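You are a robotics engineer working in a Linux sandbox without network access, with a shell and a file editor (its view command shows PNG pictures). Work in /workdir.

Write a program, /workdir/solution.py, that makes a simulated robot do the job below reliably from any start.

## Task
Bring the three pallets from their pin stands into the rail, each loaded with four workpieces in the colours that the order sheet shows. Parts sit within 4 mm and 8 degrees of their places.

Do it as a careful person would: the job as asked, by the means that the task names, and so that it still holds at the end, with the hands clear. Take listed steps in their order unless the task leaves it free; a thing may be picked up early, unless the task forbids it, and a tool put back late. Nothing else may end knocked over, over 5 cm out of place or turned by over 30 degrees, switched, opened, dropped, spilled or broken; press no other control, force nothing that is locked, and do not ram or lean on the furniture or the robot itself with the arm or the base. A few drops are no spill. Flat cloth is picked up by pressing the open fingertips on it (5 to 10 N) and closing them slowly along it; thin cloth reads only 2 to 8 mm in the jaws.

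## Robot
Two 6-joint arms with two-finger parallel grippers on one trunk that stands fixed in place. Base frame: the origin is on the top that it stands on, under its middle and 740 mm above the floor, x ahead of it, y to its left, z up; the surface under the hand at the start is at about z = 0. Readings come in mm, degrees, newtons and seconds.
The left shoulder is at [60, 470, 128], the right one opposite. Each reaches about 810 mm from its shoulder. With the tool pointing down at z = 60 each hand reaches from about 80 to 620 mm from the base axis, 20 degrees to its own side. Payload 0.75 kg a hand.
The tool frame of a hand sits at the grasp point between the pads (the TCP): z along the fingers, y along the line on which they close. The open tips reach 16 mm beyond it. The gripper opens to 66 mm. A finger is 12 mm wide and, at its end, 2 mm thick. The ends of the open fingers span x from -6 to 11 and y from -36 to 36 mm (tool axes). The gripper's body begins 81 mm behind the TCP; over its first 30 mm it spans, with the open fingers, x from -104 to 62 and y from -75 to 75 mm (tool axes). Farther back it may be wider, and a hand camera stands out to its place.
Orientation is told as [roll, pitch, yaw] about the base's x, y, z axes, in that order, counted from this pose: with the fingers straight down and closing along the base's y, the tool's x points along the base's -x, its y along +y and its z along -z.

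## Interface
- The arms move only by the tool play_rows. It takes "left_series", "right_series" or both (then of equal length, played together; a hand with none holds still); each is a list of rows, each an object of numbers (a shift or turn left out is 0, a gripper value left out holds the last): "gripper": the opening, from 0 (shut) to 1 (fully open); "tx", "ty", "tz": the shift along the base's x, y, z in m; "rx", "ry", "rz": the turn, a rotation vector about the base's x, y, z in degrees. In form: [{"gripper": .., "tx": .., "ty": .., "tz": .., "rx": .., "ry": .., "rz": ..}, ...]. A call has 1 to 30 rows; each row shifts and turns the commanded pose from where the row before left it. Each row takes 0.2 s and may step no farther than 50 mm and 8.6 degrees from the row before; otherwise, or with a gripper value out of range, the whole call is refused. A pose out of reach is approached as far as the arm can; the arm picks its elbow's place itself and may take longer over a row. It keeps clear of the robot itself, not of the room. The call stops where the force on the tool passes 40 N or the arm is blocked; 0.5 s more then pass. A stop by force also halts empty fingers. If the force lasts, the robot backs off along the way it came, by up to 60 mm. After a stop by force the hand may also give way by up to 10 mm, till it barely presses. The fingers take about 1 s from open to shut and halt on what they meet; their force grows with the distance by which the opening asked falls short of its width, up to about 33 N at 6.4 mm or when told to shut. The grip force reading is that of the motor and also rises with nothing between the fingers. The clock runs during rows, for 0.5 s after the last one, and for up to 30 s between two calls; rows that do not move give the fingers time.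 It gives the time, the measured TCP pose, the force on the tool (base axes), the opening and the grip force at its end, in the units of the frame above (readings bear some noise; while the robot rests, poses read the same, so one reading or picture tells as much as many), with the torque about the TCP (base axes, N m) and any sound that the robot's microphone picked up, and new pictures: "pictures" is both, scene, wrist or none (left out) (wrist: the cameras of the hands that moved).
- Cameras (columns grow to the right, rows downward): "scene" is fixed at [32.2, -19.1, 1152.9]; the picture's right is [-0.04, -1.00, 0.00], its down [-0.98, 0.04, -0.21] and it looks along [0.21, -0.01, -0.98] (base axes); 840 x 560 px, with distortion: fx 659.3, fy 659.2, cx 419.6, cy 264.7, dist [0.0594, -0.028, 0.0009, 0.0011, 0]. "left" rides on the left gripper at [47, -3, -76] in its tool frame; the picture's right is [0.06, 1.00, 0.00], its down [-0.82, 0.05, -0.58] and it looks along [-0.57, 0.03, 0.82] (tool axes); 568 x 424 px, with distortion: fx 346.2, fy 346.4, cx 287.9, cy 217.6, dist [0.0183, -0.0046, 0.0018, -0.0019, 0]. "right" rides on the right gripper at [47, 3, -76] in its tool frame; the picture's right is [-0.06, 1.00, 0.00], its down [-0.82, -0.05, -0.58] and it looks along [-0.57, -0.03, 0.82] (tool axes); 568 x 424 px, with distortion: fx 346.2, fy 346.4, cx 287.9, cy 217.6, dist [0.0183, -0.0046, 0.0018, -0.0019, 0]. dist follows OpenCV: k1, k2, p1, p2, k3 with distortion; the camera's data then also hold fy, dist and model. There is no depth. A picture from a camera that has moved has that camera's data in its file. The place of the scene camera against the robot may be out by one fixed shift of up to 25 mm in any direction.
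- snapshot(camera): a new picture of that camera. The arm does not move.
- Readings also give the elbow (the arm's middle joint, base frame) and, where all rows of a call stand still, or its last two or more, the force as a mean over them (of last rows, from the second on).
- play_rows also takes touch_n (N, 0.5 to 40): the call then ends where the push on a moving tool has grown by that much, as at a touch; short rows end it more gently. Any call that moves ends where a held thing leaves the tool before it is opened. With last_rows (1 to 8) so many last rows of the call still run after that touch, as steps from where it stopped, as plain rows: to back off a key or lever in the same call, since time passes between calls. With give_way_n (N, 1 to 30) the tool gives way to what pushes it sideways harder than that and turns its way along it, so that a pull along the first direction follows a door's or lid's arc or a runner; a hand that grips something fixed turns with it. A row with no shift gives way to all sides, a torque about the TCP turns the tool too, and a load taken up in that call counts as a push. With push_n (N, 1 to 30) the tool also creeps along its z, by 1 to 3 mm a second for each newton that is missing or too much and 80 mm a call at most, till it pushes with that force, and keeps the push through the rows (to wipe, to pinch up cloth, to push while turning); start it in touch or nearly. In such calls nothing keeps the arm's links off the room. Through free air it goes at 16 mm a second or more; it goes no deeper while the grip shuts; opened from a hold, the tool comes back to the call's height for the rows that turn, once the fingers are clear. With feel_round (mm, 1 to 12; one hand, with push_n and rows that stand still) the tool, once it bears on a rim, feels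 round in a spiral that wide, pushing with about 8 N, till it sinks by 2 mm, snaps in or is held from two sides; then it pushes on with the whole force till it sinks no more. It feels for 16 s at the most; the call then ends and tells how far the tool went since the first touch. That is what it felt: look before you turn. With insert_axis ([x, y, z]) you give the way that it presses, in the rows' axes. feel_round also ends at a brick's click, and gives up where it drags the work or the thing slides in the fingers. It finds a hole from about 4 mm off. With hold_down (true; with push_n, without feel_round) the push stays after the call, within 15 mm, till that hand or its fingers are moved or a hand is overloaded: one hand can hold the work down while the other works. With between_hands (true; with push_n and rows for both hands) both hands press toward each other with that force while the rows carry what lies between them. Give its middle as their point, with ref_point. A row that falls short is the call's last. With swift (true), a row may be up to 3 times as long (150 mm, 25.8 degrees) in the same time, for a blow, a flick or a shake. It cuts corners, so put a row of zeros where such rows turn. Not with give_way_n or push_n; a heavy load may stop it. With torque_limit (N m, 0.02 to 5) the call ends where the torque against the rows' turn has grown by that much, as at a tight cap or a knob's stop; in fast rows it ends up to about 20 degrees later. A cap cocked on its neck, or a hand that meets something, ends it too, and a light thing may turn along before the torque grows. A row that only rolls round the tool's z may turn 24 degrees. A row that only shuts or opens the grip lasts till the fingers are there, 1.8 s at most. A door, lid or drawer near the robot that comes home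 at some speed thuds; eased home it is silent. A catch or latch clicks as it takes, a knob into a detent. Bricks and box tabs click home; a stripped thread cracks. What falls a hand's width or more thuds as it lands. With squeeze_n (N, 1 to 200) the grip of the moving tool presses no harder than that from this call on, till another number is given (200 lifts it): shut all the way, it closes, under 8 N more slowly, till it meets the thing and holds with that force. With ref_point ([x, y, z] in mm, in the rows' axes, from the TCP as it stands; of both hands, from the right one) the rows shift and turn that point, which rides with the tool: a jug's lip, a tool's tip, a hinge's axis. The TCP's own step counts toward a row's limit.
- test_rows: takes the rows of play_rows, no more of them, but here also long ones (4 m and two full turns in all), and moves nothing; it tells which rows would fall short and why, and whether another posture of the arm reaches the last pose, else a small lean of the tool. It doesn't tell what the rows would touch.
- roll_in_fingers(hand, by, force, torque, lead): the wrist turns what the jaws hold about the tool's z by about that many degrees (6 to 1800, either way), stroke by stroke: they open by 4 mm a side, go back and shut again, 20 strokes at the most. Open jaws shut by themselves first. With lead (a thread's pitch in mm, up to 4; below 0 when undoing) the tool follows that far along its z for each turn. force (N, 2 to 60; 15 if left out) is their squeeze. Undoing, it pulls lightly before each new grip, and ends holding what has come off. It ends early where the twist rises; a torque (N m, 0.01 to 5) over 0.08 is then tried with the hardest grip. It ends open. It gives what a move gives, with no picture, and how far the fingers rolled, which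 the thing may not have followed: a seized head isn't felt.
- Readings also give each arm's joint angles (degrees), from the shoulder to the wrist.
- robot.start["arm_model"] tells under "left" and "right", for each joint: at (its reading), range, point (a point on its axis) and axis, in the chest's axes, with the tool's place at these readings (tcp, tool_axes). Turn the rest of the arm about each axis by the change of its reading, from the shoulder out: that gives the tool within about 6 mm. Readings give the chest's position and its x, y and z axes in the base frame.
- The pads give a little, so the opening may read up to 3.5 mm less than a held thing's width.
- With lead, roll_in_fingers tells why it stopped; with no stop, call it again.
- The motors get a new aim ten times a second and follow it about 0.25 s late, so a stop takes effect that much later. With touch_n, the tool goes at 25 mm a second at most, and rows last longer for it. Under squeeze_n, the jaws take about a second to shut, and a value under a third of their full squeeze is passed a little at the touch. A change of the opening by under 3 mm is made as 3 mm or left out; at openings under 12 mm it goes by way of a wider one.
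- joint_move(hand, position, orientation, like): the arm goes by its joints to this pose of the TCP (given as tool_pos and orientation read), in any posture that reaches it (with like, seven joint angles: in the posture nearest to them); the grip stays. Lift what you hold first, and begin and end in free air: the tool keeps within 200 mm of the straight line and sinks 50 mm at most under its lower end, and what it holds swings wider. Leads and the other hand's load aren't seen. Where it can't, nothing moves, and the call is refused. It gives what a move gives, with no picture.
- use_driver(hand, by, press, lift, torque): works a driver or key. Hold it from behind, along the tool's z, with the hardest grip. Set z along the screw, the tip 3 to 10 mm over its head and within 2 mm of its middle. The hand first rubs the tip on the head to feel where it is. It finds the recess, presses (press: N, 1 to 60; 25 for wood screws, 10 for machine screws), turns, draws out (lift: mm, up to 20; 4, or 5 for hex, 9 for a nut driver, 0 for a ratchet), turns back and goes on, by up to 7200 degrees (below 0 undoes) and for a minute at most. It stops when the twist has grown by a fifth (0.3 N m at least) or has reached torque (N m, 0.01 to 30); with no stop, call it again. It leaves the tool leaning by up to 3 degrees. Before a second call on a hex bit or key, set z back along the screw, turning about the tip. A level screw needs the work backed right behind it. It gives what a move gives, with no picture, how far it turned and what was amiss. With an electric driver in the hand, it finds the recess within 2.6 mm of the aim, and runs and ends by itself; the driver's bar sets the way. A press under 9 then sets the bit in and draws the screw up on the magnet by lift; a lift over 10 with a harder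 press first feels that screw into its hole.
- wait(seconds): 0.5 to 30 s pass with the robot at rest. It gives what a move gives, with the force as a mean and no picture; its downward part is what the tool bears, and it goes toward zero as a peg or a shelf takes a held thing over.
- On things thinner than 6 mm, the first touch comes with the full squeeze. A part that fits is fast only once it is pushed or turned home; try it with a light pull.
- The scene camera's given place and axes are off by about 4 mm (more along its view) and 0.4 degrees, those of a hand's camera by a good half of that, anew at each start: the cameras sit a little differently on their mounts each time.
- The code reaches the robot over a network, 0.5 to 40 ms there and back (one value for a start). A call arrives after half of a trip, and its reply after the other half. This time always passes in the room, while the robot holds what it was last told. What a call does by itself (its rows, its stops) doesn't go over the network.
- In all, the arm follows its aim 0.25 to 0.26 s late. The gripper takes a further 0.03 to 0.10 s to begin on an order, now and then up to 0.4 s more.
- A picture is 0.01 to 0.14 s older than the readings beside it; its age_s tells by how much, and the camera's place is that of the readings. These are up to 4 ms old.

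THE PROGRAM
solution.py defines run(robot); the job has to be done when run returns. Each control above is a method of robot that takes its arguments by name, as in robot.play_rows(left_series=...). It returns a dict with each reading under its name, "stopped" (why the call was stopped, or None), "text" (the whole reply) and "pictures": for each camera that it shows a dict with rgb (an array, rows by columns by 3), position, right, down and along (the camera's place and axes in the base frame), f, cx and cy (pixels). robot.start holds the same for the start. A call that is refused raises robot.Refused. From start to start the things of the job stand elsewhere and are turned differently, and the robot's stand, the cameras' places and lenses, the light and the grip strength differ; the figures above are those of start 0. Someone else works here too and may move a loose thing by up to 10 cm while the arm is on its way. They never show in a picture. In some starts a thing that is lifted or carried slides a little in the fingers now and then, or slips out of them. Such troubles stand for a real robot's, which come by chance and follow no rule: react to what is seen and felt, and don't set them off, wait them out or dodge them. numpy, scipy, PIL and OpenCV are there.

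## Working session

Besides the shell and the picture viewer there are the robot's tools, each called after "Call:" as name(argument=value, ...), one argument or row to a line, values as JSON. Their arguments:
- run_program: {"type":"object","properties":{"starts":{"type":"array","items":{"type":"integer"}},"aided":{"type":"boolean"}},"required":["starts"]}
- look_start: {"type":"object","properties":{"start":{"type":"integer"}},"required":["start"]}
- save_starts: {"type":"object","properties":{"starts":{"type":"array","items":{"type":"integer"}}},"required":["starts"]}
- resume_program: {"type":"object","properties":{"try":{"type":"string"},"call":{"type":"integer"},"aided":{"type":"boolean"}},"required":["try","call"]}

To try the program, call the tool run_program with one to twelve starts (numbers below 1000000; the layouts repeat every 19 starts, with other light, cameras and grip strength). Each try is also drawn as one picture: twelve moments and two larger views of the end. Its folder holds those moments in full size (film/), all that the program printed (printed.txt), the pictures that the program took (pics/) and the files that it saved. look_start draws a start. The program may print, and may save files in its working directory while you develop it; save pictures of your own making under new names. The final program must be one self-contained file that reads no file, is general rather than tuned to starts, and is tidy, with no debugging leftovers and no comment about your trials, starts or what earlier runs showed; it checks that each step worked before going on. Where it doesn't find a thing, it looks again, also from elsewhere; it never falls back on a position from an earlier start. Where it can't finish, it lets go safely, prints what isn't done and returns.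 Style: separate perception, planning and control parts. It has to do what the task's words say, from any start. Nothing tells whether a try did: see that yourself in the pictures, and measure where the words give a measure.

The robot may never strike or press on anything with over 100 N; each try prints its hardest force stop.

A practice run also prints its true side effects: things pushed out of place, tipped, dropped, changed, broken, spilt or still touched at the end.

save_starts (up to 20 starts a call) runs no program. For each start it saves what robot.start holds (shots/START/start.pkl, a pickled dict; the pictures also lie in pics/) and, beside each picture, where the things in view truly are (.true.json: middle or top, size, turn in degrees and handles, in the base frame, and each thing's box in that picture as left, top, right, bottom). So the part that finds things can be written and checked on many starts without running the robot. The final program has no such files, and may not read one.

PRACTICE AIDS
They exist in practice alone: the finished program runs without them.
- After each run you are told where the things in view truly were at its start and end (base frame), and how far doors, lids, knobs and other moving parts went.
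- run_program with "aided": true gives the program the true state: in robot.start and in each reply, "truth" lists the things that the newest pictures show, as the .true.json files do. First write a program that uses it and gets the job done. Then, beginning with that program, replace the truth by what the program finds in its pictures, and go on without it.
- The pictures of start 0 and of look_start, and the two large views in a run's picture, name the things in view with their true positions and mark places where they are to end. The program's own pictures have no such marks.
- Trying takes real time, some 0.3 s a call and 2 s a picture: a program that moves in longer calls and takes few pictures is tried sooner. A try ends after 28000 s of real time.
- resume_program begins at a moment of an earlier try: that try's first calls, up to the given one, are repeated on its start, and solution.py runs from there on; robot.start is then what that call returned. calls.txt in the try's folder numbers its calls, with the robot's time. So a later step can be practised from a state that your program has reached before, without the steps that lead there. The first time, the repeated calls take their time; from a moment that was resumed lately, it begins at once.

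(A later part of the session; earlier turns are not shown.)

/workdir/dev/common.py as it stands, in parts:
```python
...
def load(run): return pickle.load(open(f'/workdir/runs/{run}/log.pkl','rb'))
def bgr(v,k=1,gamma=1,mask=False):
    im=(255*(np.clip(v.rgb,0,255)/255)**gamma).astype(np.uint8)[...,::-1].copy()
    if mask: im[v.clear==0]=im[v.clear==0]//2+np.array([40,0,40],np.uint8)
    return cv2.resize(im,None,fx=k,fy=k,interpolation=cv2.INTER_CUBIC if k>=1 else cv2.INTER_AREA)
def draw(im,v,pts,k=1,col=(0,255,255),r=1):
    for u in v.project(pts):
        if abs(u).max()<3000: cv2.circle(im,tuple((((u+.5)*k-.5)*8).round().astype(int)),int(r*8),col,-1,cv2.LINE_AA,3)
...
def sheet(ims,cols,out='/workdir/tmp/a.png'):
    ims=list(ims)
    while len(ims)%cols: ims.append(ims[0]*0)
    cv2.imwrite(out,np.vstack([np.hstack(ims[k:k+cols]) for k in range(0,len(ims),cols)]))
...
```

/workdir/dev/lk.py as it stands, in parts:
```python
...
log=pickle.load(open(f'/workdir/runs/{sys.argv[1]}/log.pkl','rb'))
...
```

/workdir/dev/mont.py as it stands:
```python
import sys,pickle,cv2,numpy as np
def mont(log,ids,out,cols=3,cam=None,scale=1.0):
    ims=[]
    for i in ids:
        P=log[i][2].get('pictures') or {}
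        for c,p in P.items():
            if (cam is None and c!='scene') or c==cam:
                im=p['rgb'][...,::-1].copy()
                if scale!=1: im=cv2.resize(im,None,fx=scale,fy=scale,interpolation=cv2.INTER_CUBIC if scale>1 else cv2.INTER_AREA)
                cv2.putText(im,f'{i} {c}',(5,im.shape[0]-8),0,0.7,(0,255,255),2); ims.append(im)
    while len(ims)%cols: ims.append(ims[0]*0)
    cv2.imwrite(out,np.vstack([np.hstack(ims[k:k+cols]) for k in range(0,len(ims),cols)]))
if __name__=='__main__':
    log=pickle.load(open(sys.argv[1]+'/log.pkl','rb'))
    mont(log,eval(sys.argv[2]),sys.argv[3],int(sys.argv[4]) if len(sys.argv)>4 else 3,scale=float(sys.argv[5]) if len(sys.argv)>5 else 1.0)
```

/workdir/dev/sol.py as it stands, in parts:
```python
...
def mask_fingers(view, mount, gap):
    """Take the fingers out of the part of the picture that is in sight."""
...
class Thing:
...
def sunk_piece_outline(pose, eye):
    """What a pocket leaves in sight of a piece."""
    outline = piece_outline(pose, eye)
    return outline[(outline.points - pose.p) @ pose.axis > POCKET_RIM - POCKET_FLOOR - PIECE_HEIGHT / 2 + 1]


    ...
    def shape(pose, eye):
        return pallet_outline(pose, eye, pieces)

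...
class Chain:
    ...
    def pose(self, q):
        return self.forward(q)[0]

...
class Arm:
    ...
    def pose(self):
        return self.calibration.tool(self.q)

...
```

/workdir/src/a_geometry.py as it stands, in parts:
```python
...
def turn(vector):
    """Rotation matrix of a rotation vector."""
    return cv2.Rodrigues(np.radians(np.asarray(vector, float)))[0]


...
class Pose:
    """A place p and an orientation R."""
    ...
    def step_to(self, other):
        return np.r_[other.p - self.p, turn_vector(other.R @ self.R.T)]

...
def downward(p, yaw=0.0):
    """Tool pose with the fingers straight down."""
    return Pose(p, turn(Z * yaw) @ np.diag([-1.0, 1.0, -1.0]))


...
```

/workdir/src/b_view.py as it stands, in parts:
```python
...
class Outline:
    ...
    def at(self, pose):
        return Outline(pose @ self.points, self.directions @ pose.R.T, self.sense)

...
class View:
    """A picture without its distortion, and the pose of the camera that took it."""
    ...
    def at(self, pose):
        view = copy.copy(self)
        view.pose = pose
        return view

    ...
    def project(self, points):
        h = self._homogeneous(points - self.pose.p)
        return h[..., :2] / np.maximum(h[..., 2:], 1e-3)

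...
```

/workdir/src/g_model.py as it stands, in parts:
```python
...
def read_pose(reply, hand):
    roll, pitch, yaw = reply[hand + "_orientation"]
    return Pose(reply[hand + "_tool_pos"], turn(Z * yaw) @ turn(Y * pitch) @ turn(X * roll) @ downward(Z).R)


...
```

```bash
cd /workdir; sed -n 386,660p runs/007_start14/printed.txt | cut -c1-170
```

```text
[246 t457] MOVE left black [ 263.4  473.2   17.6] -> the back right pocket of the left bay
[247 t459]    mv travel l [ 242.6  217.9   90.8] left [ 1.0 -0.1  0.5] rot 0.3 gap 65.5 
[248 t462]    mv travel l [ 265.5  471.1   84.6] left [-1.5  0.3 -1.3] rot 0.7 gap 65.5 
[249 t463]    cal look True [-0.2 -0.0  0.1] [ 1.0 -2.0 -0.0] /10
[249 t463]   look examine left cpu 0.1
[249 t463]    fit locate_piece [ 263.2  472.6   19.0] yaw -0.0 tilt 0.3 sup 0.62 seen 1.00 cpu 0.0
[249 t463]   miss inf black [ 263.2  472.6   19.0]
[250 t464]    mv pick l [ 265.3  470.5   69.0] left [-0.0 -0.2 -0.2] rot 0.2 gap 53.6 
[251 t466]    mv pick l [ 265.3  470.5   57.0] left [ 1.1  1.1 -0.3] rot 0.3 gap 53.6 
[252 t467]    mv settle l [ 265.3  470.5   57.0] left [-0.7  0.6 -0.2] rot 0.1 gap 53.6 
[253 t468]    mv pick l [ 265.3  470.5   36.0] left [-0.0 -1.0 -0.6] rot 0.2 gap 53.6 F [1.1, 0.7, 4.0]
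[254 t470]    grip 0 38.6
[255 t472]    mv travel l [ 265.0  471.5  106.4] left [-0.3 -0.3 -1.4] rot 0.7 gap 38.6 
[256 t476]    mv travel l [ 306.6  154.6  106.4] left [ 3.0  0.7  6.5] rot 1.1 gap 38.6 
[257 t477]    cal look True [-0.2 -0.0  0.1] [ 0.0  0.0  0.0] /10
[257 t477]   look hover left cpu 0.1
[257 t477]    held_thing hover [  1.8   0.4  17.5] yaw -44.8 tilt 179.4 sup 0.88 seen 0.66 cpu 0.2
[257 t477]    settle_pallet measure_pocket [ 267.4  193.4    3.1] yaw 0.3 tilt 0.0 sup 0.88 seen 0.39 cpu 0.0
[258 t479]    mv lower l [ 295.4  165.0   65.9] left [-1.2 -1.0 -1.0] rot 0.2 gap 38.6 
[259 t481]    mv lower l [ 295.4  165.0   58.9] left [-0.5 -0.5  0.3] rot 0.5 gap 38.6 
[260 t482]    mv lower l [ 295.4  165.0   52.9] left [-0.6  0.3  0.6] rot 0.1 gap 38.6 
[261 t483]    mv lower l [ 295.4  165.0   44.5] left [ 0.4  0.4 -0.5] rot 0.3 gap 38.6 F [2.1, -0.3, 2.2]
[262 t484]    mv lower l [ 295.4  165.0   39.1] left [-0.1  0.3 -0.1] rot 0.2 gap 38.6 F [-0.1, -2.1, 3.1]
[263 t486]    grip 46 45.6
[264 t488]    mv travel l [ 294.7  165.1   90.7] left [-0.4 -0.1  2.5] rot 0.7 gap 45.6 
[265 t489]    mv travel l [ 296.7  164.5   88.1] left [-0.9  0.7 -1.5] rot 0.4 gap 65.5 
[266 t490]    cal look True [-0.3 -0.0  0.1] [ 0.0 -0.0  0.0] /10
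[266 t490]   look examine left cpu 0.1
[266 t490]    fit locate_piece [ 294.1  167.2   25.7] yaw -0.0 tilt 3.5 sup 0.50 seen 1.00 cpu 0.0
[266 t490]    tumbled_piece locate_piece [ 297.7  162.4   28.7] yaw 122.6 tilt 33.4 sup 0.45 seen 1.00 cpu 0.6
[267 t492]    mv travel l [ 297.6  163.9   90.7] left [-1.4  1.2 -1.3] rot 0.3 gap 65.5 
[268 t493]    mv travel l [ 291.8  180.7  113.1] left [ 0.4  0.5 -0.8] rot 0.2 gap 65.5 
[269 t494]    cal look True [-0.5  0.0 -0.2] [ 0.0 -1.0  1.0] /10
[269 t494]   look examine left cpu 0.0
[269 t494]    fit locate_piece [ 292.8  168.7   27.2] yaw -0.0 tilt 0.6 sup 0.56 seen 1.00 cpu 0.0
[269 t494]    tumbled_piece locate_piece [ 293.7  166.4   23.8] yaw 60.6 tilt 5.9 sup 0.46 seen 1.00 cpu 0.5
[269 t494]   miss inf black [ 292.8  168.7   27.2]
[270 t496]    mv pick l [ 295.0  166.7   77.2] left [ 1.0 -0.5 -0.4] rot 0.3 gap 53.6 
[271 t498]    mv pick l [ 295.0  166.7   65.2] left [ 0.0 -0.3  0.9] rot 0.3 gap 53.6 
[272 t500]    mv pick l [ 295.0  166.7   44.2] left [ 0.1 -0.1  0.4] rot 0.0 gap 53.6 F [1.9, -1.7, 3.4]
[273 t501]    grip 0 38.6
[274 t503]    mv travel l [ 294.6  167.2  104.8] left [ 1.0 -0.3  1.7] rot 0.2 gap 38.6 
[275 t505]    mv travel l [ 306.8  154.3  104.6] left [ 0.1 -0.2  0.1] rot 0.4 gap 38.6 
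[276 t506]    cal look True [-0.4 -0.0  0.2] [-0.0 -0.0  1.0] /10
[276 t506]   look hover left cpu 0.1
[276 t506]    held_thing hover [-0.4  0.4 21.8] yaw -45.0 tilt 179.6 sup 0.80 seen 0.71 cpu 0.1
[276 t506]    settle_pallet measure_pocket [ 267.5  193.9    3.1] yaw 0.4 tilt 0.1 sup 0.90 seen 0.37 cpu 0.0
[277 t508]    mv lower l [ 294.0  167.0   70.2] left [-1.1  0.9 -1.1] rot 0.3 gap 38.6 
[278 t509]    mv lower l [ 294.0  167.0   63.2] left [-0.0 -0.3 -0.1] rot 0.2 gap 38.6 
[279 t511]    mv lower l [ 294.0  167.0   57.2] left [ 0.8 -1.4  1.4] rot 0.5 gap 38.6 
[280 t512]    mv settle l [ 294.0  167.0   56.7] left [-0.4  0.7 -0.4] rot 0.1 gap 38.6 
[281 t513]    mv settle l [ 294.0  167.0   56.7] left [-0.3  0.5 -0.9] rot 0.2 gap 38.6 
[282 t514]    mv lower l [ 294.0  167.0   48.8] left [ 0.5 -0.8  0.7] rot 0.1 gap 38.6 F [-1.1, 0.2, 1.4]
[283 t516]    mv lower l [ 294.0  167.0   43.4] left [-0.1  0.2 -0.7] rot 0.1 gap 38.6 F [-0.3, -0.8, 3.5]
[284 t517]    grip 46 45.6
[285 t519]    mv travel l [ 293.7  167.5   90.7] left [-0.2 -0.2 -0.0] rot 0.3 gap 45.6 
[286 t521]    mv travel l [ 297.2  165.6   88.0] left [ 0.4  0.3 -0.2] rot 0.4 gap 65.5 
[287 t521]    cal look True [-0.2 -0.0  0.2] [ 0.0  0.0  1.0] /10
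[287 t521]   look examine left cpu 0.1
[287 t521]    fit locate_piece [ 294.2  167.8   26.3] yaw -0.1 tilt 3.7 sup 0.48 seen 1.00 cpu 0.0
[287 t521]    tumbled_piece locate_piece [ 271.1  167.3   53.6] yaw -90.0 tilt 72.9 sup 0.64 seen 0.79 cpu 0.5
[287 t521]   miss inf black [ 271.1  167.3   53.6]
[290 t538]    mv pick l [ 285.7  138.2   89.1] left [-0.4  0.2  1.0] rot 1.2 gap 53.6 
[291 t540]    mv pick l [ 281.8  145.1   80.0] left [ 0.1 -0.1  1.7] rot 0.5 gap 53.6 
[292 t541]    mv pick l [ 275.1  157.0   64.1] left [-0.5  0.4 -2.5] rot 0.4 gap 53.6 F [6.2, -11.5, 0.1]
[293 t543]    grip 0 0.0
[294 t545]    grip 54 54.1
Taking a fresh look: the fingers missed the black
[295 t547]    mv travel l [ 274.9  158.5  117.7] left [-0.4 -0.5  0.8] rot 0.4 gap 54.3 
[296 t552]    mv travel l [ 300.0  560.0  230.0] left [-1.2  2.4 -1.4] rot 1.2 gap 65.9 
[297 t552] SURVEY cpu 5.6 rail [ 267.6   69.0    3.0] sheet [ 515.4  157.7    5.8] order rbrsbssbsrbr done 11
      loose black [ 294.7  167.1   21.0] yaw 0 tilt 0 shade 0.20
      loose red [ 319.7  431.7   18.3] yaw 0 tilt 1 shade 0.66
      loose silver [ 360.9  488.2   18.3] yaw 0 tilt 0 shade 1.20
      loose black [ 221.6  416.8   17.9] yaw -0 tilt 0 shade 0.21
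[297 t552] MOVE left black [ 294.7  167.1   21.0] -> the back right pocket of the left bay
[298 t563]    mv travel l [ 297.3  165.6   88.0] left [-0.5 -2.4  1.4] rot 0.6 gap 65.9 
[299 t564]    cal look True [ 0.1 -0.0  0.1] [-0.0  0.0 -0.0] /10
[299 t564]   look examine left cpu 0.1
[299 t564]    fit locate_piece [ 295.5  167.3   23.1] yaw 0.4 tilt 2.9 sup 0.41 seen 1.00 cpu 0.0
[299 t564]    tumbled_piece locate_piece [ 271.9  167.2   51.1] yaw -90.0 tilt 71.9 sup 0.59 seen 0.79 cpu 0.7
[299 t564]   miss inf black [ 271.9  167.2   51.1]
[302 t580]    mv pick l [ 286.6  138.7   87.1] left [-0.2 -0.2  0.4] rot 1.5 gap 54.0 
[303 t582]    mv pick l [ 282.7  145.4   77.9] left [-1.1 -0.2 -0.6] rot 0.1 gap 54.0 
[304 t584]    mv pick l [ 276.0  157.0   61.7] left [ 0.1  1.6 -4.7] rot 1.0 gap 54.0 F [7.3, -8.2, 0.7]
[305 t585]    mv pick l [ 282.7  145.4   77.9] left [ 0.0  0.5  0.1] rot 0.2 gap 54.0 F [-8.7, 9.9, -0.7]
Taking a fresh look: the fingers do not get down round the black
[306 t587]    mv travel l [ 282.7  144.8  107.6] left [-0.6  0.3  1.0] rot 0.2 gap 54.0 
[307 t592]    mv travel l [ 300.0  560.0  230.0] left [-0.6  2.5 -0.3] rot 1.1 gap 65.9 
[308 t592] SURVEY cpu 5.3 rail [ 267.6   69.0    3.0] sheet [ 515.8  157.7    5.2] order rbrsbssbsrbr done 11
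      loose black [ 294.7  167.1   21.0] yaw 0 tilt 0 shade 0.20
      loose red [ 319.6  431.7   18.3] yaw 0 tilt 0 shade 0.66
      loose silver [ 361.0  488.3   18.2] yaw 0 tilt 0 shade 1.19
      loose black [ 221.5  416.7   18.1] yaw -0 tilt 0 shade 0.21
[308 t592] MOVE left red [ 319.6  431.7   18.3] -> the back left pocket of the left bay
[309 t601]    mv travel l [ 321.7  433.8   85.3] left [ 0.4 -1.9 -0.9] rot 0.5 gap 65.9 
[310 t602]    cal look True [ 0.0  0.1  0.8] [-0.0 -0.0  0.0] /10
[310 t602]   look examine left cpu 0.1
[310 t602]    fit locate_piece [ 329.4  417.4   18.3] yaw 0.0 tilt 0.5 sup 0.06 seen 1.00 cpu 0.0
[310 t602]    tumbled_piece locate_piece [ 323.1  407.7   51.4] yaw -36.4 tilt 71.4 sup 0.41 seen 0.87 cpu 0.6
[311 t604]    mv travel l [ 321.2  435.7   90.8] left [ 0.2  0.2 -2.2] rot 0.6 gap 65.9 
[312 t605]    mv travel l [ 305.4  428.8  110.3] left [ 1.1 -0.3 -0.3] rot 0.3 gap 65.9 
[313 t606]    cal look True [ 0.2  0.3  0.6] [-0.0 -0.0  0.0] /10
[313 t606]   look examine left cpu 0.1
[313 t606]    fit locate_piece [ 332.2  422.3   18.4] yaw 0.0 tilt 0.4 sup 0.07 seen 1.00 cpu 0.0
[313 t606]    tumbled_piece locate_piece [ 340.9  434.3   53.1] yaw -36.3 tilt 71.2 sup 0.46 seen 1.00 cpu 0.7
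Taking a fresh look: the red is not where it was
[314 t610]    mv travel l [ 300.0  560.0  230.0] left [-1.6 -0.6  0.9] rot 0.7 gap 65.9 
[315 t610] SURVEY cpu 5.5 rail [ 267.6   69.0    3.0] sheet [ 515.6  157.6    5.5] order rbrsbssbsrbr done 11
      loose black [ 294.7  167.1   21.0] yaw 0 tilt 0 shade 0.20
      loose red [ 267.1  395.6   18.9] yaw 0 tilt 0 shade 0.65
      loose black [ 221.6  416.7   18.2] yaw -0 tilt 0 shade 0.21
      loose silver [ 361.0  488.2   18.3] yaw 0 tilt 0 shade 1.19
[315 t610] MOVE left red [ 267.1  395.6   18.9] -> the back left pocket of the left bay
[316 t619]    mv travel l [ 270.0  396.4   85.9] left [-0.3 -0.7 -0.4] rot 0.6 gap 65.9 
[317 t620]    cal look True [ 0.1  0.0 -0.1] [ 1.0  0.0  0.0] /10
[317 t620]   look examine left cpu 0.1
[317 t620]    fit locate_piece [ 267.0  395.0   20.5] yaw -0.0 tilt 0.1 sup 0.66 seen 1.00 cpu 0.0
[317 t620]   miss inf red [ 267.0  395.0   20.5]
[318 t621]    mv pick l [ 269.9  395.8   70.5] left [ 0.1  0.1 -0.5] rot 0.3 gap 54.0 
[319 t623]    mv pick l [ 269.9  395.8   58.5] left [ 0.3  0.0 -0.5] rot 0.3 gap 54.0 
[320 t624]    mv pick l [ 269.9  395.8   37.5] left [ 0.7  0.3 -0.7] rot 0.5 gap 54.0 F [0.6, -1.4, 3.9]
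[321 t626]    grip 0 38.6
[322 t628]    mv travel l [ 268.3  396.0  106.0] left [ 1.4  0.3 -0.4] rot 0.7 gap 38.6 
[323 t631]    mv travel l [ 305.9  232.7  105.8] left [-0.0 -2.6  2.1] rot 0.9 gap 38.6 
[324 t632]    cal look True [ 0.2  0.0  0.2] [-0.0 -0.0 -0.0] /10
[324 t632]   look hover left cpu 0.1
[324 t632]    held_thing hover [  1.4   0.4  17.6] yaw 14.6 tilt 179.9 sup 0.82 seen 0.68 cpu 0.2
[324 t632]    settle_pallet measure_pocket [ 266.9  193.9    3.3] yaw 0.2 tilt 0.0 sup 0.89 seen 0.45 cpu 0.0
[325 t634]    mv lower l [ 295.1  221.7   66.2] left [-0.1  0.2 -0.3] rot 0.4 gap 38.6 
[326 t635]    mv lower l [ 295.1  221.7   59.2] left [ 0.8  0.4  0.5] rot 0.6 gap 38.6 
[327 t637]    mv lower l [ 295.1  221.7   53.2] left [-0.4  0.7 -0.3] rot 0.2 gap 38.6 
[328 t638]    mv settle l [ 295.1  221.7   52.7] left [-0.1  0.3  0.5] rot 0.5 gap 38.6 
[329 t639]    mv lower l [ 295.1  221.7   44.8] left [ 0.2 -0.7 -0.2] rot 0.4 gap 38.6 F [-1.1, 0.5, 1.6]
[330 t640]    mv lower l [ 295.1  221.7   39.4] left [ 0.4 -0.7 -0.6] rot 0.2 gap 38.6 F [0.9, -2.0, 4.3]
[331 t642]    grip 46 45.6
[332 t644]    mv travel l [ 294.7  222.7   90.6] left [-0.7  0.5  0.7] rot 0.3 gap 45.6 
[333 t645]    mv travel l [ 296.0  223.1   88.2] left [-0.2  0.6 -1.6] rot 0.2 gap 65.5 
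[334 t646]    cal look True [ 0.1  0.0 -0.1] [ 0.0 -0.0  0.0] /10
[334 t646]   look examine left cpu 0.1
[334 t646]    fit locate_piece [ 293.3  221.4   24.5] yaw 0.0 tilt 3.1 sup 0.51 seen 1.00 cpu 0.0
[334 t646]    tumbled_piece locate_piece [ 293.1  221.2   24.9] yaw 0.0 tilt 2.4 sup 0.59 seen 1.00 cpu 0.7
[334 t646]   miss inf red [ 293.1  221.2   24.9]
[335 t648]    mv pick l [ 295.0  223.1   74.9] left [-0.3 -0.6 -0.6] rot 0.2 gap 53.6 
[336 t650]    mv pick l [ 295.0  223.1   62.9] left [ 0.1 -0.1 -0.5] rot 0.3 gap 53.6 
[337 t651]    mv pick l [ 295.0  223.1   41.9] left [ 1.1 -0.0 -0.3] rot 0.3 gap 53.6 F [1.4, -1.2, 3.6]
[338 t653]    grip 0 38.6
[339 t655]    mv travel l [ 293.2  223.8  106.3] left [ 0.7  0.6  1.3] rot 0.1 gap 38.6 
[340 t656]    mv travel l [ 306.3  233.4  104.7] left [ 0.0 -0.6  0.6] rot 0.3 gap 38.6 
[341 t657]    cal look True [ 0.2  0.0  0.1] [ 0.0  0.0  0.0] /10
[341 t657]   look hover left cpu 0.1
[341 t657]    held_thing hover [  1.4   0.4  19.4] yaw 45.0 tilt 179.8 sup 0.86 seen 0.68 cpu 0.2
[341 t657]    settle_pallet measure_pocket [ 266.0  195.1    3.3] yaw 1.6 tilt 0.0 sup 0.86 seen 0.47 cpu 0.0
[342 t659]    mv lower l [ 293.5  223.6   67.9] left [ 0.0 -0.1 -1.1] rot 0.4 gap 38.6 
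[343 t661]    mv lower l [ 293.5  223.6   60.9] left [-0.6 -0.1  0.3] rot 0.3 gap 38.6 
[344 t662]    mv lower l [ 293.5  223.6   54.9] left [-0.1 -0.2 -0.4] rot 0.2 gap 38.6 
[345 t664]    mv lower l [ 293.5  223.6   46.5] left [ 0.4 -0.4 -0.0] rot 0.1 gap 38.6 F [1.0, -1.3, 2.1]
[346 t665]    mv lower l [ 293.5  223.6   41.1] left [ 0.6 -0.6 -0.3] rot 0.2 gap 38.6 F [-1.1, -0.5, 4.2]
[347 t666]    grip 46 45.6
[348 t668]    mv travel l [ 293.2  223.9   90.6] left [ 0.2  0.2 -0.0] rot 0.2 gap 45.6 
[349 t670]    mv travel l [ 294.4  225.0   88.3] left [ 0.2 -0.3  1.1] rot 0.3 gap 65.5 
[350 t671]    cal look True [-0.0 -0.0 -0.0] [ 0.0  0.0 -0.0] /10
[350 t671]   look examine left cpu 0.1
[350 t671]    fit locate_piece [ 291.6  223.4   24.3] yaw 0.1 tilt 3.3 sup 0.43 seen 1.00 cpu 0.0
[350 t671]    tumbled_piece locate_piece [ 291.4  223.2   24.6] yaw -179.8 tilt 2.7 sup 0.61 seen 1.00 cpu 0.7
[350 t671]   miss 0.00 red [ 291.4  223.2   24.6]
[350 t671] MOVE left black [ 294.7  167.1   21.0] -> the back left pocket of the middle bay
[351 t673]    mv travel l [ 294.1  225.3   90.6] left [ 0.1  0.1 -0.4] rot 0.2 gap 65.5 
[352 t678]    mv travel l [ 297.3  165.6   88.0] left [-1.6 -0.1 -0.1] rot 0.9 gap 65.5 
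[353 t678]    cal look True [ 0.0 -0.0  0.2] [ 0.0  0.0  0.0] /10
[353 t678]   look examine left cpu 0.1
[353 t678]    fit locate_piece [ 295.0  169.4   24.3] yaw 0.4 tilt 2.8 sup 0.42 seen 1.00 cpu 0.0
[353 t678]    tumbled_piece locate_piece [ 271.2  162.4   33.6] yaw -88.3 tilt 72.4 sup 0.57 seen 0.76 cpu 0.7
[353 t678]   miss inf black [ 271.2  162.4   33.6]
Taking a fresh look: there is no room for the left hand
[354 t680]    mv travel l [ 298.6  165.7   90.9] left [ 1.0 -0.7  1.6] rot 0.4 gap 65.5 
[355 t685]    mv travel l [ 300.0  560.0  230.0] left [-3.6  1.9 -1.0] rot 0.8 gap 65.5 
[356 t685] SURVEY cpu 5.3 rail [ 267.6   69.0    3.0] sheet [ 515.5  157.6    5.5] order rbrsbssbsrbr done 12
      loose black [ 293.7  168.9   21.3] yaw 2 tilt 0 shade 0.19
      loose silver [ 361.0  488.3   18.2] yaw 0 tilt 0 shade 1.19
      loose black [ 221.6  416.7   18.3] yaw 0 tilt 0 shade 0.21
[356 t685] MOVE left silver [ 361.0  488.3   18.2] -> the front left pocket of the middle bay
[357 t694]    mv travel l [ 363.1  486.1   85.2] left [ 1.2 -2.0 -1.2] rot 0.4 gap 65.5 
[358 t695]    cal look True [-0.1 -0.1  1.4] [ 0.0 -0.0  1.0] /10
[358 t695]   look examine left cpu 0.1
[358 t695]    fit locate_piece [ 360.5  487.7   19.7] yaw 0.0 tilt 0.3 sup 0.73 seen 1.00 cpu 0.0
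[358 t695]   miss inf silver [ 360.5  487.7   19.7]
[359 t696]    mv pick l [ 362.7  485.6   69.7] left [ 0.5  0.2 -0.8] rot 0.3 gap 53.6 
[360 t698]    mv pick l [ 362.7  485.6   57.7] left [-0.2  1.5  0.8] rot 0.1 gap 53.6 
[361 t699]    mv settle l [ 362.7  485.6   57.7] left [ 0.4 -1.3 -0.8] rot 0.1 gap 53.6 
[362 t700]    mv settle l [ 362.7  485.6   57.7] left [-0.7  0.0 -1.1] rot 0.3 gap 53.6 
[363 t702]    mv pick l [ 362.7  485.6   36.7] left [-0.3  0.2 -0.1] rot 0.2 gap 53.6 F [1.9, 1.3, 4.2]
[364 t703]    grip 0 39.0
[365 t706]    mv travel l [ 362.7  485.0  105.7] left [ 0.2  1.4  1.8] rot 0.5 gap 39.0 
[366 t710]    mv travel l [ 253.8   82.4  105.6] left [-1.3 -2.8  2.0] rot 0.8 gap 39.0 
[367 t711]    cal look True [-0.2 -0.0  0.2] [-0.0  0.0  0.0] /10
[367 t711]   look hover left cpu 0.1
[367 t711]    held_thing hover [  2.8   0.3  17.2] yaw -45.0 tilt 179.7 sup 0.75 seen 0.69 cpu 0.2
[367 t711]    settle_pallet measure_pocket [ 267.8   69.9    2.7] yaw -0.0 tilt 0.0 sup 0.85 seen 0.81 cpu 0.0
[368 t714]    mv lower l [ 242.5   94.7   65.3] left [ 0.1 -0.5 -0.6] rot 0.2 gap 39.0 
[369 t715]    mv lower l [ 242.5   94.7   58.3] left [-0.3  0.4 -0.7] rot 0.2 gap 39.0 
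[370 t716]    mv lower l [ 242.5   94.7   52.3] left [ 0.0 -0.1 -0.4] rot 0.4 gap 39.0 
[371 t718]    mv lower l [ 242.5   94.7   43.9] left [-0.2 -0.2  0.5] rot 0.2 gap 39.0 F [1.4, -0.8, 1.7]
[372 t719]    mv lower l [ 242.5   94.7   38.5] left [ 0.1  0.2 -0.6] rot 0.3 gap 39.0 F [-0.5, -2.8, 6.9]
[373 t720]    grip 46 46.0
[374 t722]    mv travel l [ 242.6   94.4   90.6] left [-0.3  0.3  0.8] rot 0.1 gap 46.0 
[375 t724]    mv travel l [ 243.0   94.8   87.7] left [ 0.3  0.5 -0.7] rot 0.4 gap 65.9 
[376 t724]    cal look True [ 0.0 -0.0  0.1] [ 0.0  1.0  0.0] /10
[376 t724]   look examine left cpu 0.1
[376 t724]    fit locate_piece [ 240.7   97.0   21.0] yaw 0.0 tilt 0.7 sup 0.69 seen 1.00 cpu 0.0
[376 t724]   miss 0.00 silver [ 240.7   97.0   21.0]
[376 t724] MOVE left black [ 221.6  416.7   18.3] -> the back left pocket of the middle bay
[377 t726]    mv travel l [ 242.6   94.5   90.5] left [-0.3 -0.5  1.5] rot 0.0 gap 65.9 
[378 t732]    mv travel l [ 223.7  418.8   85.3] left [-3.0  1.3 -3.9] rot 0.5 gap 65.9 
[379 t732]    cal look False [ 7.1 -3.6 -7.5] [11.0 -4.0 17.0] /10
[379 t732]   look examine left cpu 0.1
[379 t732]    fit locate_piece [ 221.4  416.3   19.7] yaw -0.0 tilt 0.3 sup 0.63 seen 1.00 cpu 0.0
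[379 t732]   miss inf black [ 221.4  416.3   19.7]
[380 t734]    mv pick l [ 223.5  418.4   69.7] left [ 0.4 -0.1 -0.2] rot 0.3 gap 54.0 
[381 t735]    mv pick l [ 223.5  418.4   57.7] left [ 1.1 -0.1 -0.4] rot 0.3 gap 54.0 
[382 t736]    mv pick l [ 223.5  418.4   36.7] left [  0.5  -0.3 -20.7] rot 0.2 gap 54.0 F [1.2, -1.8, 3.5]
[383 t737]    mv pick l [ 223.5  418.4   57.7] left [ -0.9   0.0 -19.4] rot 0.4 gap 54.0 F [-2.8, -0.6, -4.0]
Taking a fresh look: the fingers do not get down round the black
[384 t738]    mv travel l [ 224.4  418.4   90.7] left [ -1.0   0.4 -21.3] rot 0.2 gap 54.0 
[385 t742]    mv travel l [ 300.0  560.0  230.0] left [-5.7 -0.9 -0.0] rot 0.7 gap 65.9 
[386 t742] SURVEY cpu 5.4 rail [ 267.6   69.0    3.0] sheet [ 515.6  157.7    5.4] order rbrsbssbsrbr done 13
      loose black [ 293.7  168.9   21.3] yaw 2 tilt 0 shade 0.19
      loose black [ 221.6  416.7   18.1] yaw -0 tilt 0 shade 0.21
[386 t742] MOVE left black [ 293.7  168.9   21.3] -> the back right pocket of the left bay
[387 t752]    mv travel l [ 295.8  166.8   88.3] left [  2.5 -10.4  -3.6] rot 0.5 gap 65.9 
[388 t753]    cal look True [-0.3 -0.0  0.1] [ 0.0  0.0  0.0] /10
[388 t753]   look examine left cpu 0.1
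[388 t753]    fit locate_piece [ 295.7  169.0   23.0] yaw 1.5 tilt 4.0 sup 0.40 seen 1.00 cpu 0.0
[388 t753]    tumbled_piece locate_piece [ 295.7  169.3   23.3] yaw 0.0 tilt 0.3 sup 0.52 seen 1.00 cpu 0.7
[388 t753]   miss 0.00 black [ 295.7  169.3   23.3]
[388 t753] MOVE left black [ 221.6  416.7   18.1] -> the back left pocket of the middle bay
[389 t760]    mv travel l [ 223.7  418.9   85.1] left [ -3.9   2.5 -11.1] rot 0.5 gap 65.9 
[390 t760]    cal look True [ 0.2 -0.2 -0.3] [-0.0 -1.0 -0.0] /10
[390 t760]   look examine left cpu 0.1
[390 t760]    fit locate_piece [ 221.1  416.1   19.6] yaw -0.0 tilt 0.4 sup 0.60 seen 1.00 cpu 0.0
[390 t760]    tumbled_piece locate_piece [ 221.1  416.1   19.6] yaw -0.0 tilt 0.3 sup 0.61 seen 1.00 cpu 0.7
[390 t760]   miss inf black [ 221.1  416.1   19.6]
[391 t763]    mv pick l [ 223.2  418.3   69.6] left [ 2.3 -0.9 -2.4] rot 0.3 gap 54.0 
[392 t764]    mv pick l [ 223.2  418.3   57.6] left [ 3.0 -1.4 -4.4] rot 0.1 gap 54.0 
[393 t766]    mv settle l [ 223.2  418.3   57.6] left [ 3.2 -1.5 -4.3] rot 0.1 gap 54.0 
[394 t767]    mv settle l [ 223.2  418.3   57.6] left [ 1.5 -0.9 -1.3] rot 0.1 gap 54.0 
[395 t768]    mv settle l [ 223.2  418.3   57.6] left [ 1.8 -1.2 -0.3] rot 0.4 gap 54.0 
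[396 t769]    mv pick l [ 223.2  418.3   36.6] left [  0.9  -1.2 -21.0] rot 0.1 gap 54.0 F [3.5, -0.7, 3.6]
[397 t770]    mv pick l [ 223.2  418.3   57.6] left [  2.8  -0.7 -14.9] rot 1.2 gap 54.0 F [-1.7, -0.3, -5.0]
Taking a fresh look: the fingers do not get down round the black
[398 t771]    mv travel l [ 220.4  419.0   91.1] left [ -2.7   1.7 -12.8] rot 1.1 gap 54.0 
[399 t775]    mv travel l [ 300.0  560.0  230.0] left [-20.2  -7.2   7.2] rot 1.2 gap 65.9 
[400 t775] SURVEY cpu 5.5 rail [ 267.6   69.0    3.0] sheet [ 515.7  157.7    5.4] order rbrsbssbsrbr done 14
      loose black [ 221.6  416.7   18.2] yaw 0 tilt 0 shade 0.21
[400 t775] MOVE left black [ 221.6  416.7   18.2] -> the back left pocket of the middle bay
[401 t784]    mv travel l [ 223.7  418.8   85.2] left [ 11.8  -6.4 -11.8] rot 1.3 gap 65.9 
[402 t784]    cal look True [ 0.3 -0.1 -0.2] [-0.0 -1.0  0.0] /10
[402 t784]   look examine left cpu 0.1
[402 t784]    fit locate_piece [ 221.1  416.2   19.4] yaw -0.0 tilt 0.3 sup 0.60 seen 1.00 cpu 0.0
[402 t784]   miss inf black [ 221.1  416.2   19.4]
[403 t786]    mv pick l [ 223.3  418.3   69.4] left [ 11.3  -4.8 -20.8] rot 1.0 gap 54.0 
Taking a fresh look: the left hand is held up
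[405 t789]    mv travel l [ 209.6  423.6   90.9] left [  8.0  -2.1 -21.0] rot 0.8 gap 54.0 
Taking a fresh look: the left hand is held up
Taking a fresh look: the left hand is held up
Taking a fresh look: the left hand is held up
Taking a fresh look: the left hand is held up
Taking a fresh look: the left hand is held up
Taking a fresh look: the left hand is held up
Taking a fresh look: the left hand is held up
Taking a fresh look: the left hand is held up
Taking a fresh look: the left hand is held up
Taking a fresh look: the left hand is held up
Taking a fresh look: the left hand is held up
Taking a fresh look: the left hand is held up
```

```bash
cd /workdir; cat > dev/txt.py <<'E'
import pickle,sys
L=pickle.load(open(f'/workdir/runs/{sys.argv[1]}/log.pkl','rb'))
for i in sys.argv[2].split():
    n,k,o=L[int(i)]
    print('---',i,n,{a:(b if not a.endswith('series') else len(b)) for a,b in k.items()})
    print(o['text'][:1800])
E
python3 dev/txt.py 007_start14 "381 382 383 403 406"; cat dev/lk.py; cat dev/common.py
```

```text
--- 381 play_rows {'left_series': 6}
t: 735.4
left_tool_pos: [213.8, 419.6, 57.3]
left_orientation: [-1.6, 2.1, 43.7]
left_wrist_force: [-0.1, -1.2, 3.7]
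left_moment: [0.07, 0.09, -0.14]
left_finger_gap: 54.0
left_grasp_force: 0.1
left_joint angles: [14.8, -28.6, 0.0, 151.5, 3.2, 56.9, 56.8]
left_elbow: [-28.1, 493.2, 419.9]
right_tool_pos: [293.0, -556.7, 230.2]
right_orientation: [-1.9, -2.5, -0.4]
right_wrist_force: [-0.3, 0.2, -0.7]
right_moment: [0.03, -0.01, 0.04]
right_finger_gap: 65.9
right_grasp_force: 0.0
right_joint angles: [-19.6, -22.9, 0.0, 112.5, -1.0, 87.5, -19.2]
right_elbow: [1.8, -449.1, 427.8]
left joints allow a turn about the tool's z of: [110.0, 0.0]
chest position: [-0.0, 0.1, 127.9]
chest axes: [[1.0, 0.0, 0.0], [0.0, 1.0, 0.0], [0.0, 0.0, 1.0]]
--- 382 play_rows {'left_series': 6}
t: 736.3
left_tool_pos: [214.4, 419.9, 56.6]
left_orientation: [-1.6, 2.1, 43.8]
left_wrist_force: [1.2, -1.8, 3.5]
left_moment: [0.05, 0.08, -0.1]
left_finger_gap: 54.0
left_grasp_force: 0.1
left_joint angles: [14.8, -28.3, 0.0, 151.5, 3.2, 56.6, 56.8]
left_elbow: [-27.0, 493.1, 420.1]
left hand out of reach, approached as far as the arm can: row 2 (row 2: the arm would meet the robot's body; short by 5.0 mm and 0.0 degrees)
right_tool_pos: [293.0, -556.7, 230.2]
right_orientation: [-1.9, -2.5, -0.4]
right_wrist_force: [0.4, 0.6, 0.4]
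right_moment: [0.05, 0.01, 0.01]
right_finger_gap: 65.9
right_grasp_force: 0.0
right_joint angles: [-19.6, -22.9, 0.0, 112.5, -1.0, 87.5, -19.2]
right_elbow: [1.8, -449.1, 427.8]
left joints allow a turn about the tool's z of: [110.0, 0.0]
chest position: [-0.0, 0.1, 127.9]
chest axes: [[1.0, 0.0, 0.0], [0.0, 1.0, 0.0], [0.0, 0.0, 1.0]]
--- 383 play_rows {'left_series': 3}
t: 737.4
left_tool_pos: [215.9, 419.0, 76.4]
left_orientation: [-1.6, 2.5, 43.8]
left_wrist_force: [-2.8, -0.6, -4.0]
left_moment: [-0.05, -0.11, 0.05]
left_finger_gap: 54.0
left_grasp_force: 0.2
left_joint angles: [14.5, -30.6, 0.0, 148.6, 3.4, 62.0, 56.8]
left_elbow: [-37.9, 495.0, 417.1]
right_tool_pos: [293.0, -556.7, 230.2]
right_orientation: [-1.9, -2.5, -0.4]
right_wrist_force: [-1.2, 0.2, -0.2]
right_moment: [0.0, 0.03, 0.0]
right_finger_gap: 65.9
right_grasp_force: 0.0
right_joint angles: [-19.6, -22.9, 0.0, 112.5, -1.0, 87.5, -19.2]
right_elbow: [1.8, -449.1, 427.8]
left joints allow a turn about the tool's z of: [230.0, -110.0]
chest position: [-0.0, 0.1, 127.9]
chest axes: [[1.0, 0.0, 0.0], [0.0, 1.0, 0.0], [0.0, 0.0, 1.0]]
--- 403 play_rows {'left_series': 5}
t: 785.5
left_tool_pos: [203.2, 423.2, 89.5]
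left_orientation: [-2.5, 1.5, 43.3]
left_wrist_force: [1.1, 2.7, 4.4]
left_moment: [0.06, 0.06, -0.11]
left_finger_gap: 54.0
left_grasp_force: 0.1
left_joint angles: [14.6, -36.6, 0.0, 149.2, 2.8, 66.1, 56.7]
left_elbow: [-66.8, 503.0, 403.9]
left hand out of reach, approached as far as the arm can: row 2 (row 2: the arm would meet the robot's body; short by 7.0 mm and 0.0 degrees)
right_tool_pos: [293.0, -556.7, 230.2]
right_orientation: [-1.9, -2.5, -0.4]
right_wrist_force: [0.5, -0.3, 0.5]
right_moment: [0.01, -0.02, 0.02]
right_finger_gap: 65.9
right_grasp_force: 0.0
right_joint angles: [-19.6, -22.9, 0.0, 112.5, -1.0, 87.5, -19.2]
right_elbow: [1.8, -449.1, 427.8]
left joints allow a turn about the tool's z of: [230.0, -110.0]
chest position: [-0.0, 0.1, 127.9]
chest axes: [[1.0, 0.0, 0.0], [0.0, 1.0, 0.0], [0.0, 0.0, 1.0]]
--- 406 play_rows {'left_series': 15}
t: 792.4
left_tool_pos: [330.0, 575.2, 209.2]
left_orientation: [-5.1, -2.0, -2.4]
left_wrist_force: [-5.2, -3.9, -5.7]
left_mean force: [-5.73, -4.48, -4.63]
left_moment: [0.13, -0.05, 0.12]
left_finger_gap: 65.9
left_grasp_force: 0.1
left_joint angles: [-25.0, -12.7, 0.0, 107.6, 5.4, 85.7, -28.0]
left_elbow: [52.9, 467.1, 434.0]
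right_tool_pos: [293.0, -556.7, 230.2]
right_orientation: [-1.9, -2.5, -0.4]
right_wrist_force: [0.4, -0.3, -0.2]
right_mean force: [-0.04, -0.16, -0.1]
right_moment: [0.01, 0.03, 0.01]
right_finger_gap: 65.9
right_grasp_force: 0.1
right_joint angles: [-19.6, -22.9, 0.0, 112.5, -1.0, 87.5, -19.2]
right_elbow: [1.8, -449.1, 427.8]
left joints allow a turn about the tool's z of: [140.0, -200.0]
chest position: [-0.0, 0.1, 127.9]
chest axes: [[1.0, 0.0, 0.0], [0.0, 1.0, 0.0], [0.0, 0.0, 1.0]]
"""lk.py RUN 'ids' [cols] [scale]: montage of logged pictures"""
import sys,pickle; sys.path.insert(0,'/workdir/dev')
from mont import mont
log=pickle.load(open(f'/workdir/runs/{sys.argv[1]}/log.pkl','rb'))
mont(log,eval(sys.argv[2]),'/workdir/tmp/a.png',int(sys.argv[3]) if len(sys.argv)>3 else 3,scale=float(sys.argv[4]) if len(sys.argv)>4 else .8)
import sys,pickle,json,glob,time; sys.path.insert(0,'/workdir/dev')
from sol import *
np.set_printoptions(precision=2,suppress=True,linewidth=220,floatmode='fixed',sign=' ')
def shot(i): return pickle.load(open(f'/workdir/shots/{i}/start.pkl','rb'))
def truth(i,cam='scene'): return json.load(open(glob.glob(f'/workdir/shots/{i}/pics/*{cam}*.true.json')[0]))['things']
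def load(run): return pickle.load(open(f'/workdir/runs/{run}/log.pkl','rb'))
def bgr(v,k=1,gamma=1,mask=False):
    im=(255*(np.clip(v.rgb,0,255)/255)**gamma).astype(np.uint8)[...,::-1].copy()
    if mask: im[v.clear==0]=im[v.clear==0]//2+np.array([40,0,40],np.uint8)
    return cv2.resize(im,None,fx=k,fy=k,interpolation=cv2.INTER_CUBIC if k>=1 else cv2.INTER_AREA)
def draw(im,v,pts,k=1,col=(0,255,255),r=1):
    for u in v.project(pts):
        if abs(u).max()<3000: cv2.circle(im,tuple((((u+.5)*k-.5)*8).round().astype(int)),int(r*8),col,-1,cv2.LINE_AA,3)
def text(im,t,xy=None,col=(0,255,255),s=.6): cv2.putText(im,t,xy or (5,im.shape[0]-8),0,s,col,2 if s>.5 else 1)
def sheet(ims,cols,out='/workdir/tmp/a.png'):
    ims=list(ims)
    while len(ims)%cols: ims.append(ims[0]*0)
    cv2.imwrite(out,np.vstack([np.hstack(ims[k:k+cols]) for k in range(0,len(ims),cols)]))
def top(v,c,half,z,res,gamma=.7):
    P=grid(c[0]-span(half,res),c[1]-span(half,res),[z]); n=len(span(half,res))
    return (255*(np.clip(v.colours(P.reshape(n,n,3)),0,255)/255)**gamma).astype(np.uint8)[...,::-1].copy()
```

```bash
cd /workdir/dev; cat > lv.py <<'E'
from common import *
def looks(run):
    log=load(run); L,M=pickle.load(open(f'/workdir/runs/{run}/looks.pkl','rb'))
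    return log,{l['i']:l for l in L},M
def getview(log,l):
    v=View(log[l['i']][2]['pictures'][l['hand']])
    if l['hand']!='scene': mask_fingers(v,Pose(*l['mount']),l['gap'])
    return v.at(Pose(*l['cam']))
def crop(im,v,p,k,half):
    u=((v.project(np.array(p,float))+.5)*k).astype(int)
    im=cv2.copyMakeBorder(im,half,half,half,half,cv2.BORDER_CONSTANT)
    u=np.clip(u,0,[im.shape[1]-2*half,im.shape[0]-2*half])
    return im[u[1]:u[1]+2*half,u[0]:u[0]+2*half].copy()
E
cat > t1.py <<'E'
from lv import *
log,L,M=looks('007_start14')
ims=[]
for i,p in ((266,[294.7,167.1,21]),(287,[294.7,167.1,21]),(334,[293.5,222,21]),(376,[240.7,97,21]),(269,[294.7,167.1,21]),(249,[263.2,472.6,19])):
    v=getview(log,L[i]); im=bgr(v,2,.7)
    o=sunk_piece_outline(Pose(p),v.pose.p); draw(im,v,o.points,2)
    ims.append(crop(im,v,p,2,230))
sheet(ims,3)
E
python3 t1.py
```

```text
(no output)
```

View /workdir/tmp/a.png

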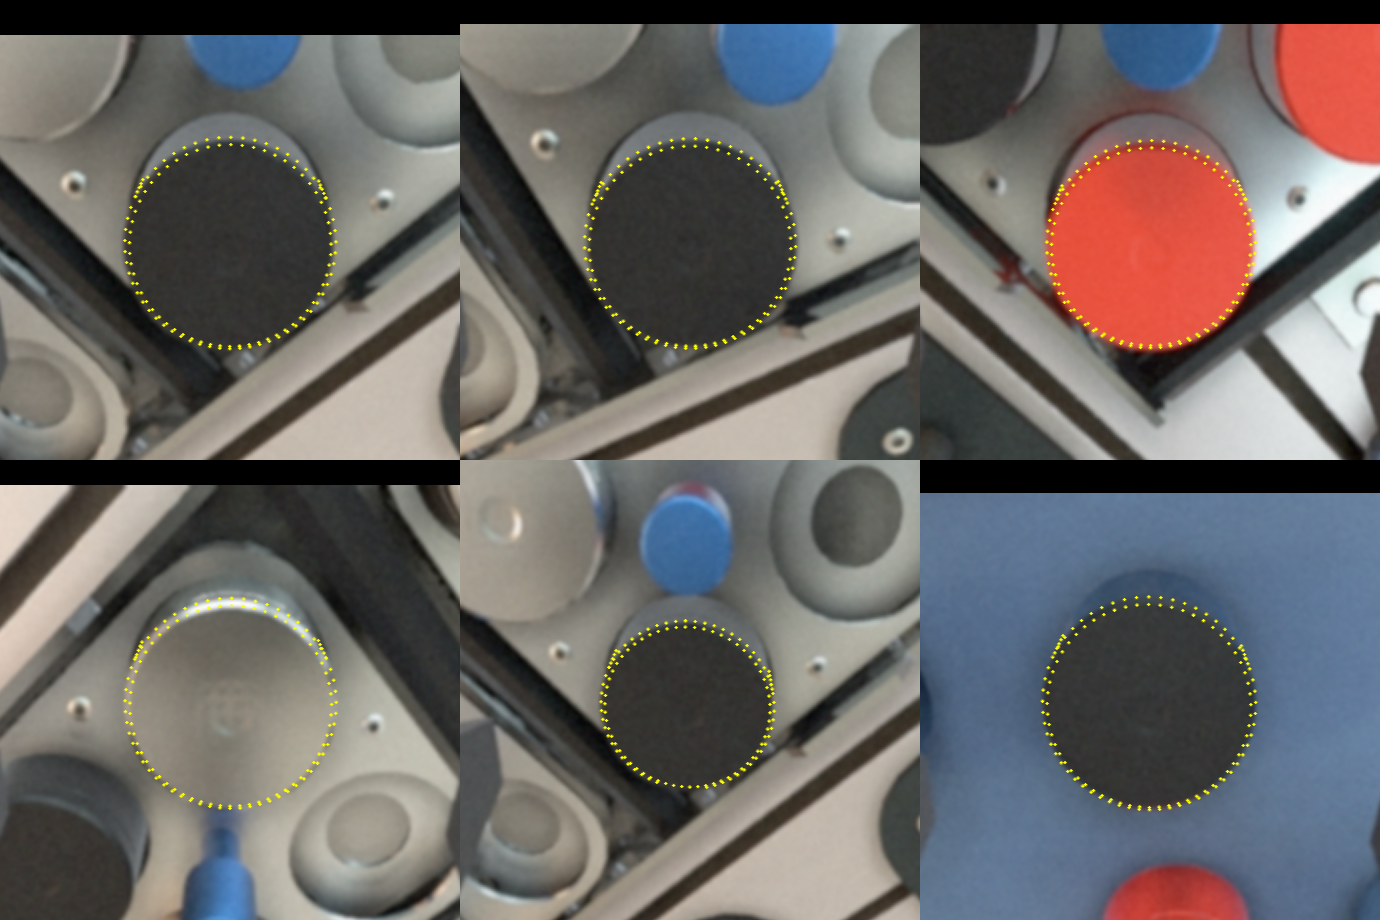

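```bash
cd /workdir; cat dev/build.sh; cp solution.py tmp/keep.py; cat src/a_geometry.py src/g_model.py > solution.py; cat >> solution.py <<'E'

def run(robot):
    import pickle
    out=[]
    here=read_pose(robot.start,'left')
    def rows(poses):
        r=[]
        for a,b in zip(poses,poses[1:]):
            s=a.step_to(b); r.append(dict(zip(("tx","ty","tz","rx","ry","rz"),np.r_[s[:3]/1000,s[3:]].tolist())))
        return r
    S=np.array([60,470,0.])
    def probe(c,az,z,yaw,lean,r0=300):
        d=turn(Z*az)@X
        R=turn(np.cross(Z,d)*lean)@downward(Z,az+yaw if c is S else yaw).R
        a=Pose(c+d*r0+Z*z,R); b=Pose(c+d*40+Z*z,R)
        o=robot.test_rows(left_series=rows([here,a,b]))
        out.append((c,az,z,yaw,lean,o))
        return o
    o=probe(S,0,36,0,0); print(o)
    for az in (0,-45):
        for z in (20,36,60,90,120,160):
            for yaw in (0,30,60,90,-45):
                probe(S,az,z,yaw,0)
    for z in (36,90):
        for lean in (-16,16,32):
            for yaw in (0,45,90): probe(S,0,z,yaw,lean)
    for az in (0,30):
        for z in (36,90,160):
            for yaw in (0,45,-45): probe(np.zeros(3),az,z,yaw,0)
    pickle.dump(out,open('probe.pkl','wb'))
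E
```

```text
#!/bin/bash
# build.sh [dev|final]: dev/sol.py always; solution.py with or without the logging tail
cd /workdir; cat src/[a-z]_*.py > dev/sol.py; python -c "import ast;ast.parse(open('dev/sol.py').read())" || exit 1
cat dev/sol.py dev/tail.py > dev/soldev.py
[ "$1" = dev ] && cp dev/soldev.py solution.py
[ "$1" = final ] && cp dev/sol.py solution.py
python -m pyflakes dev/sol.py 2>/dev/null; true
```

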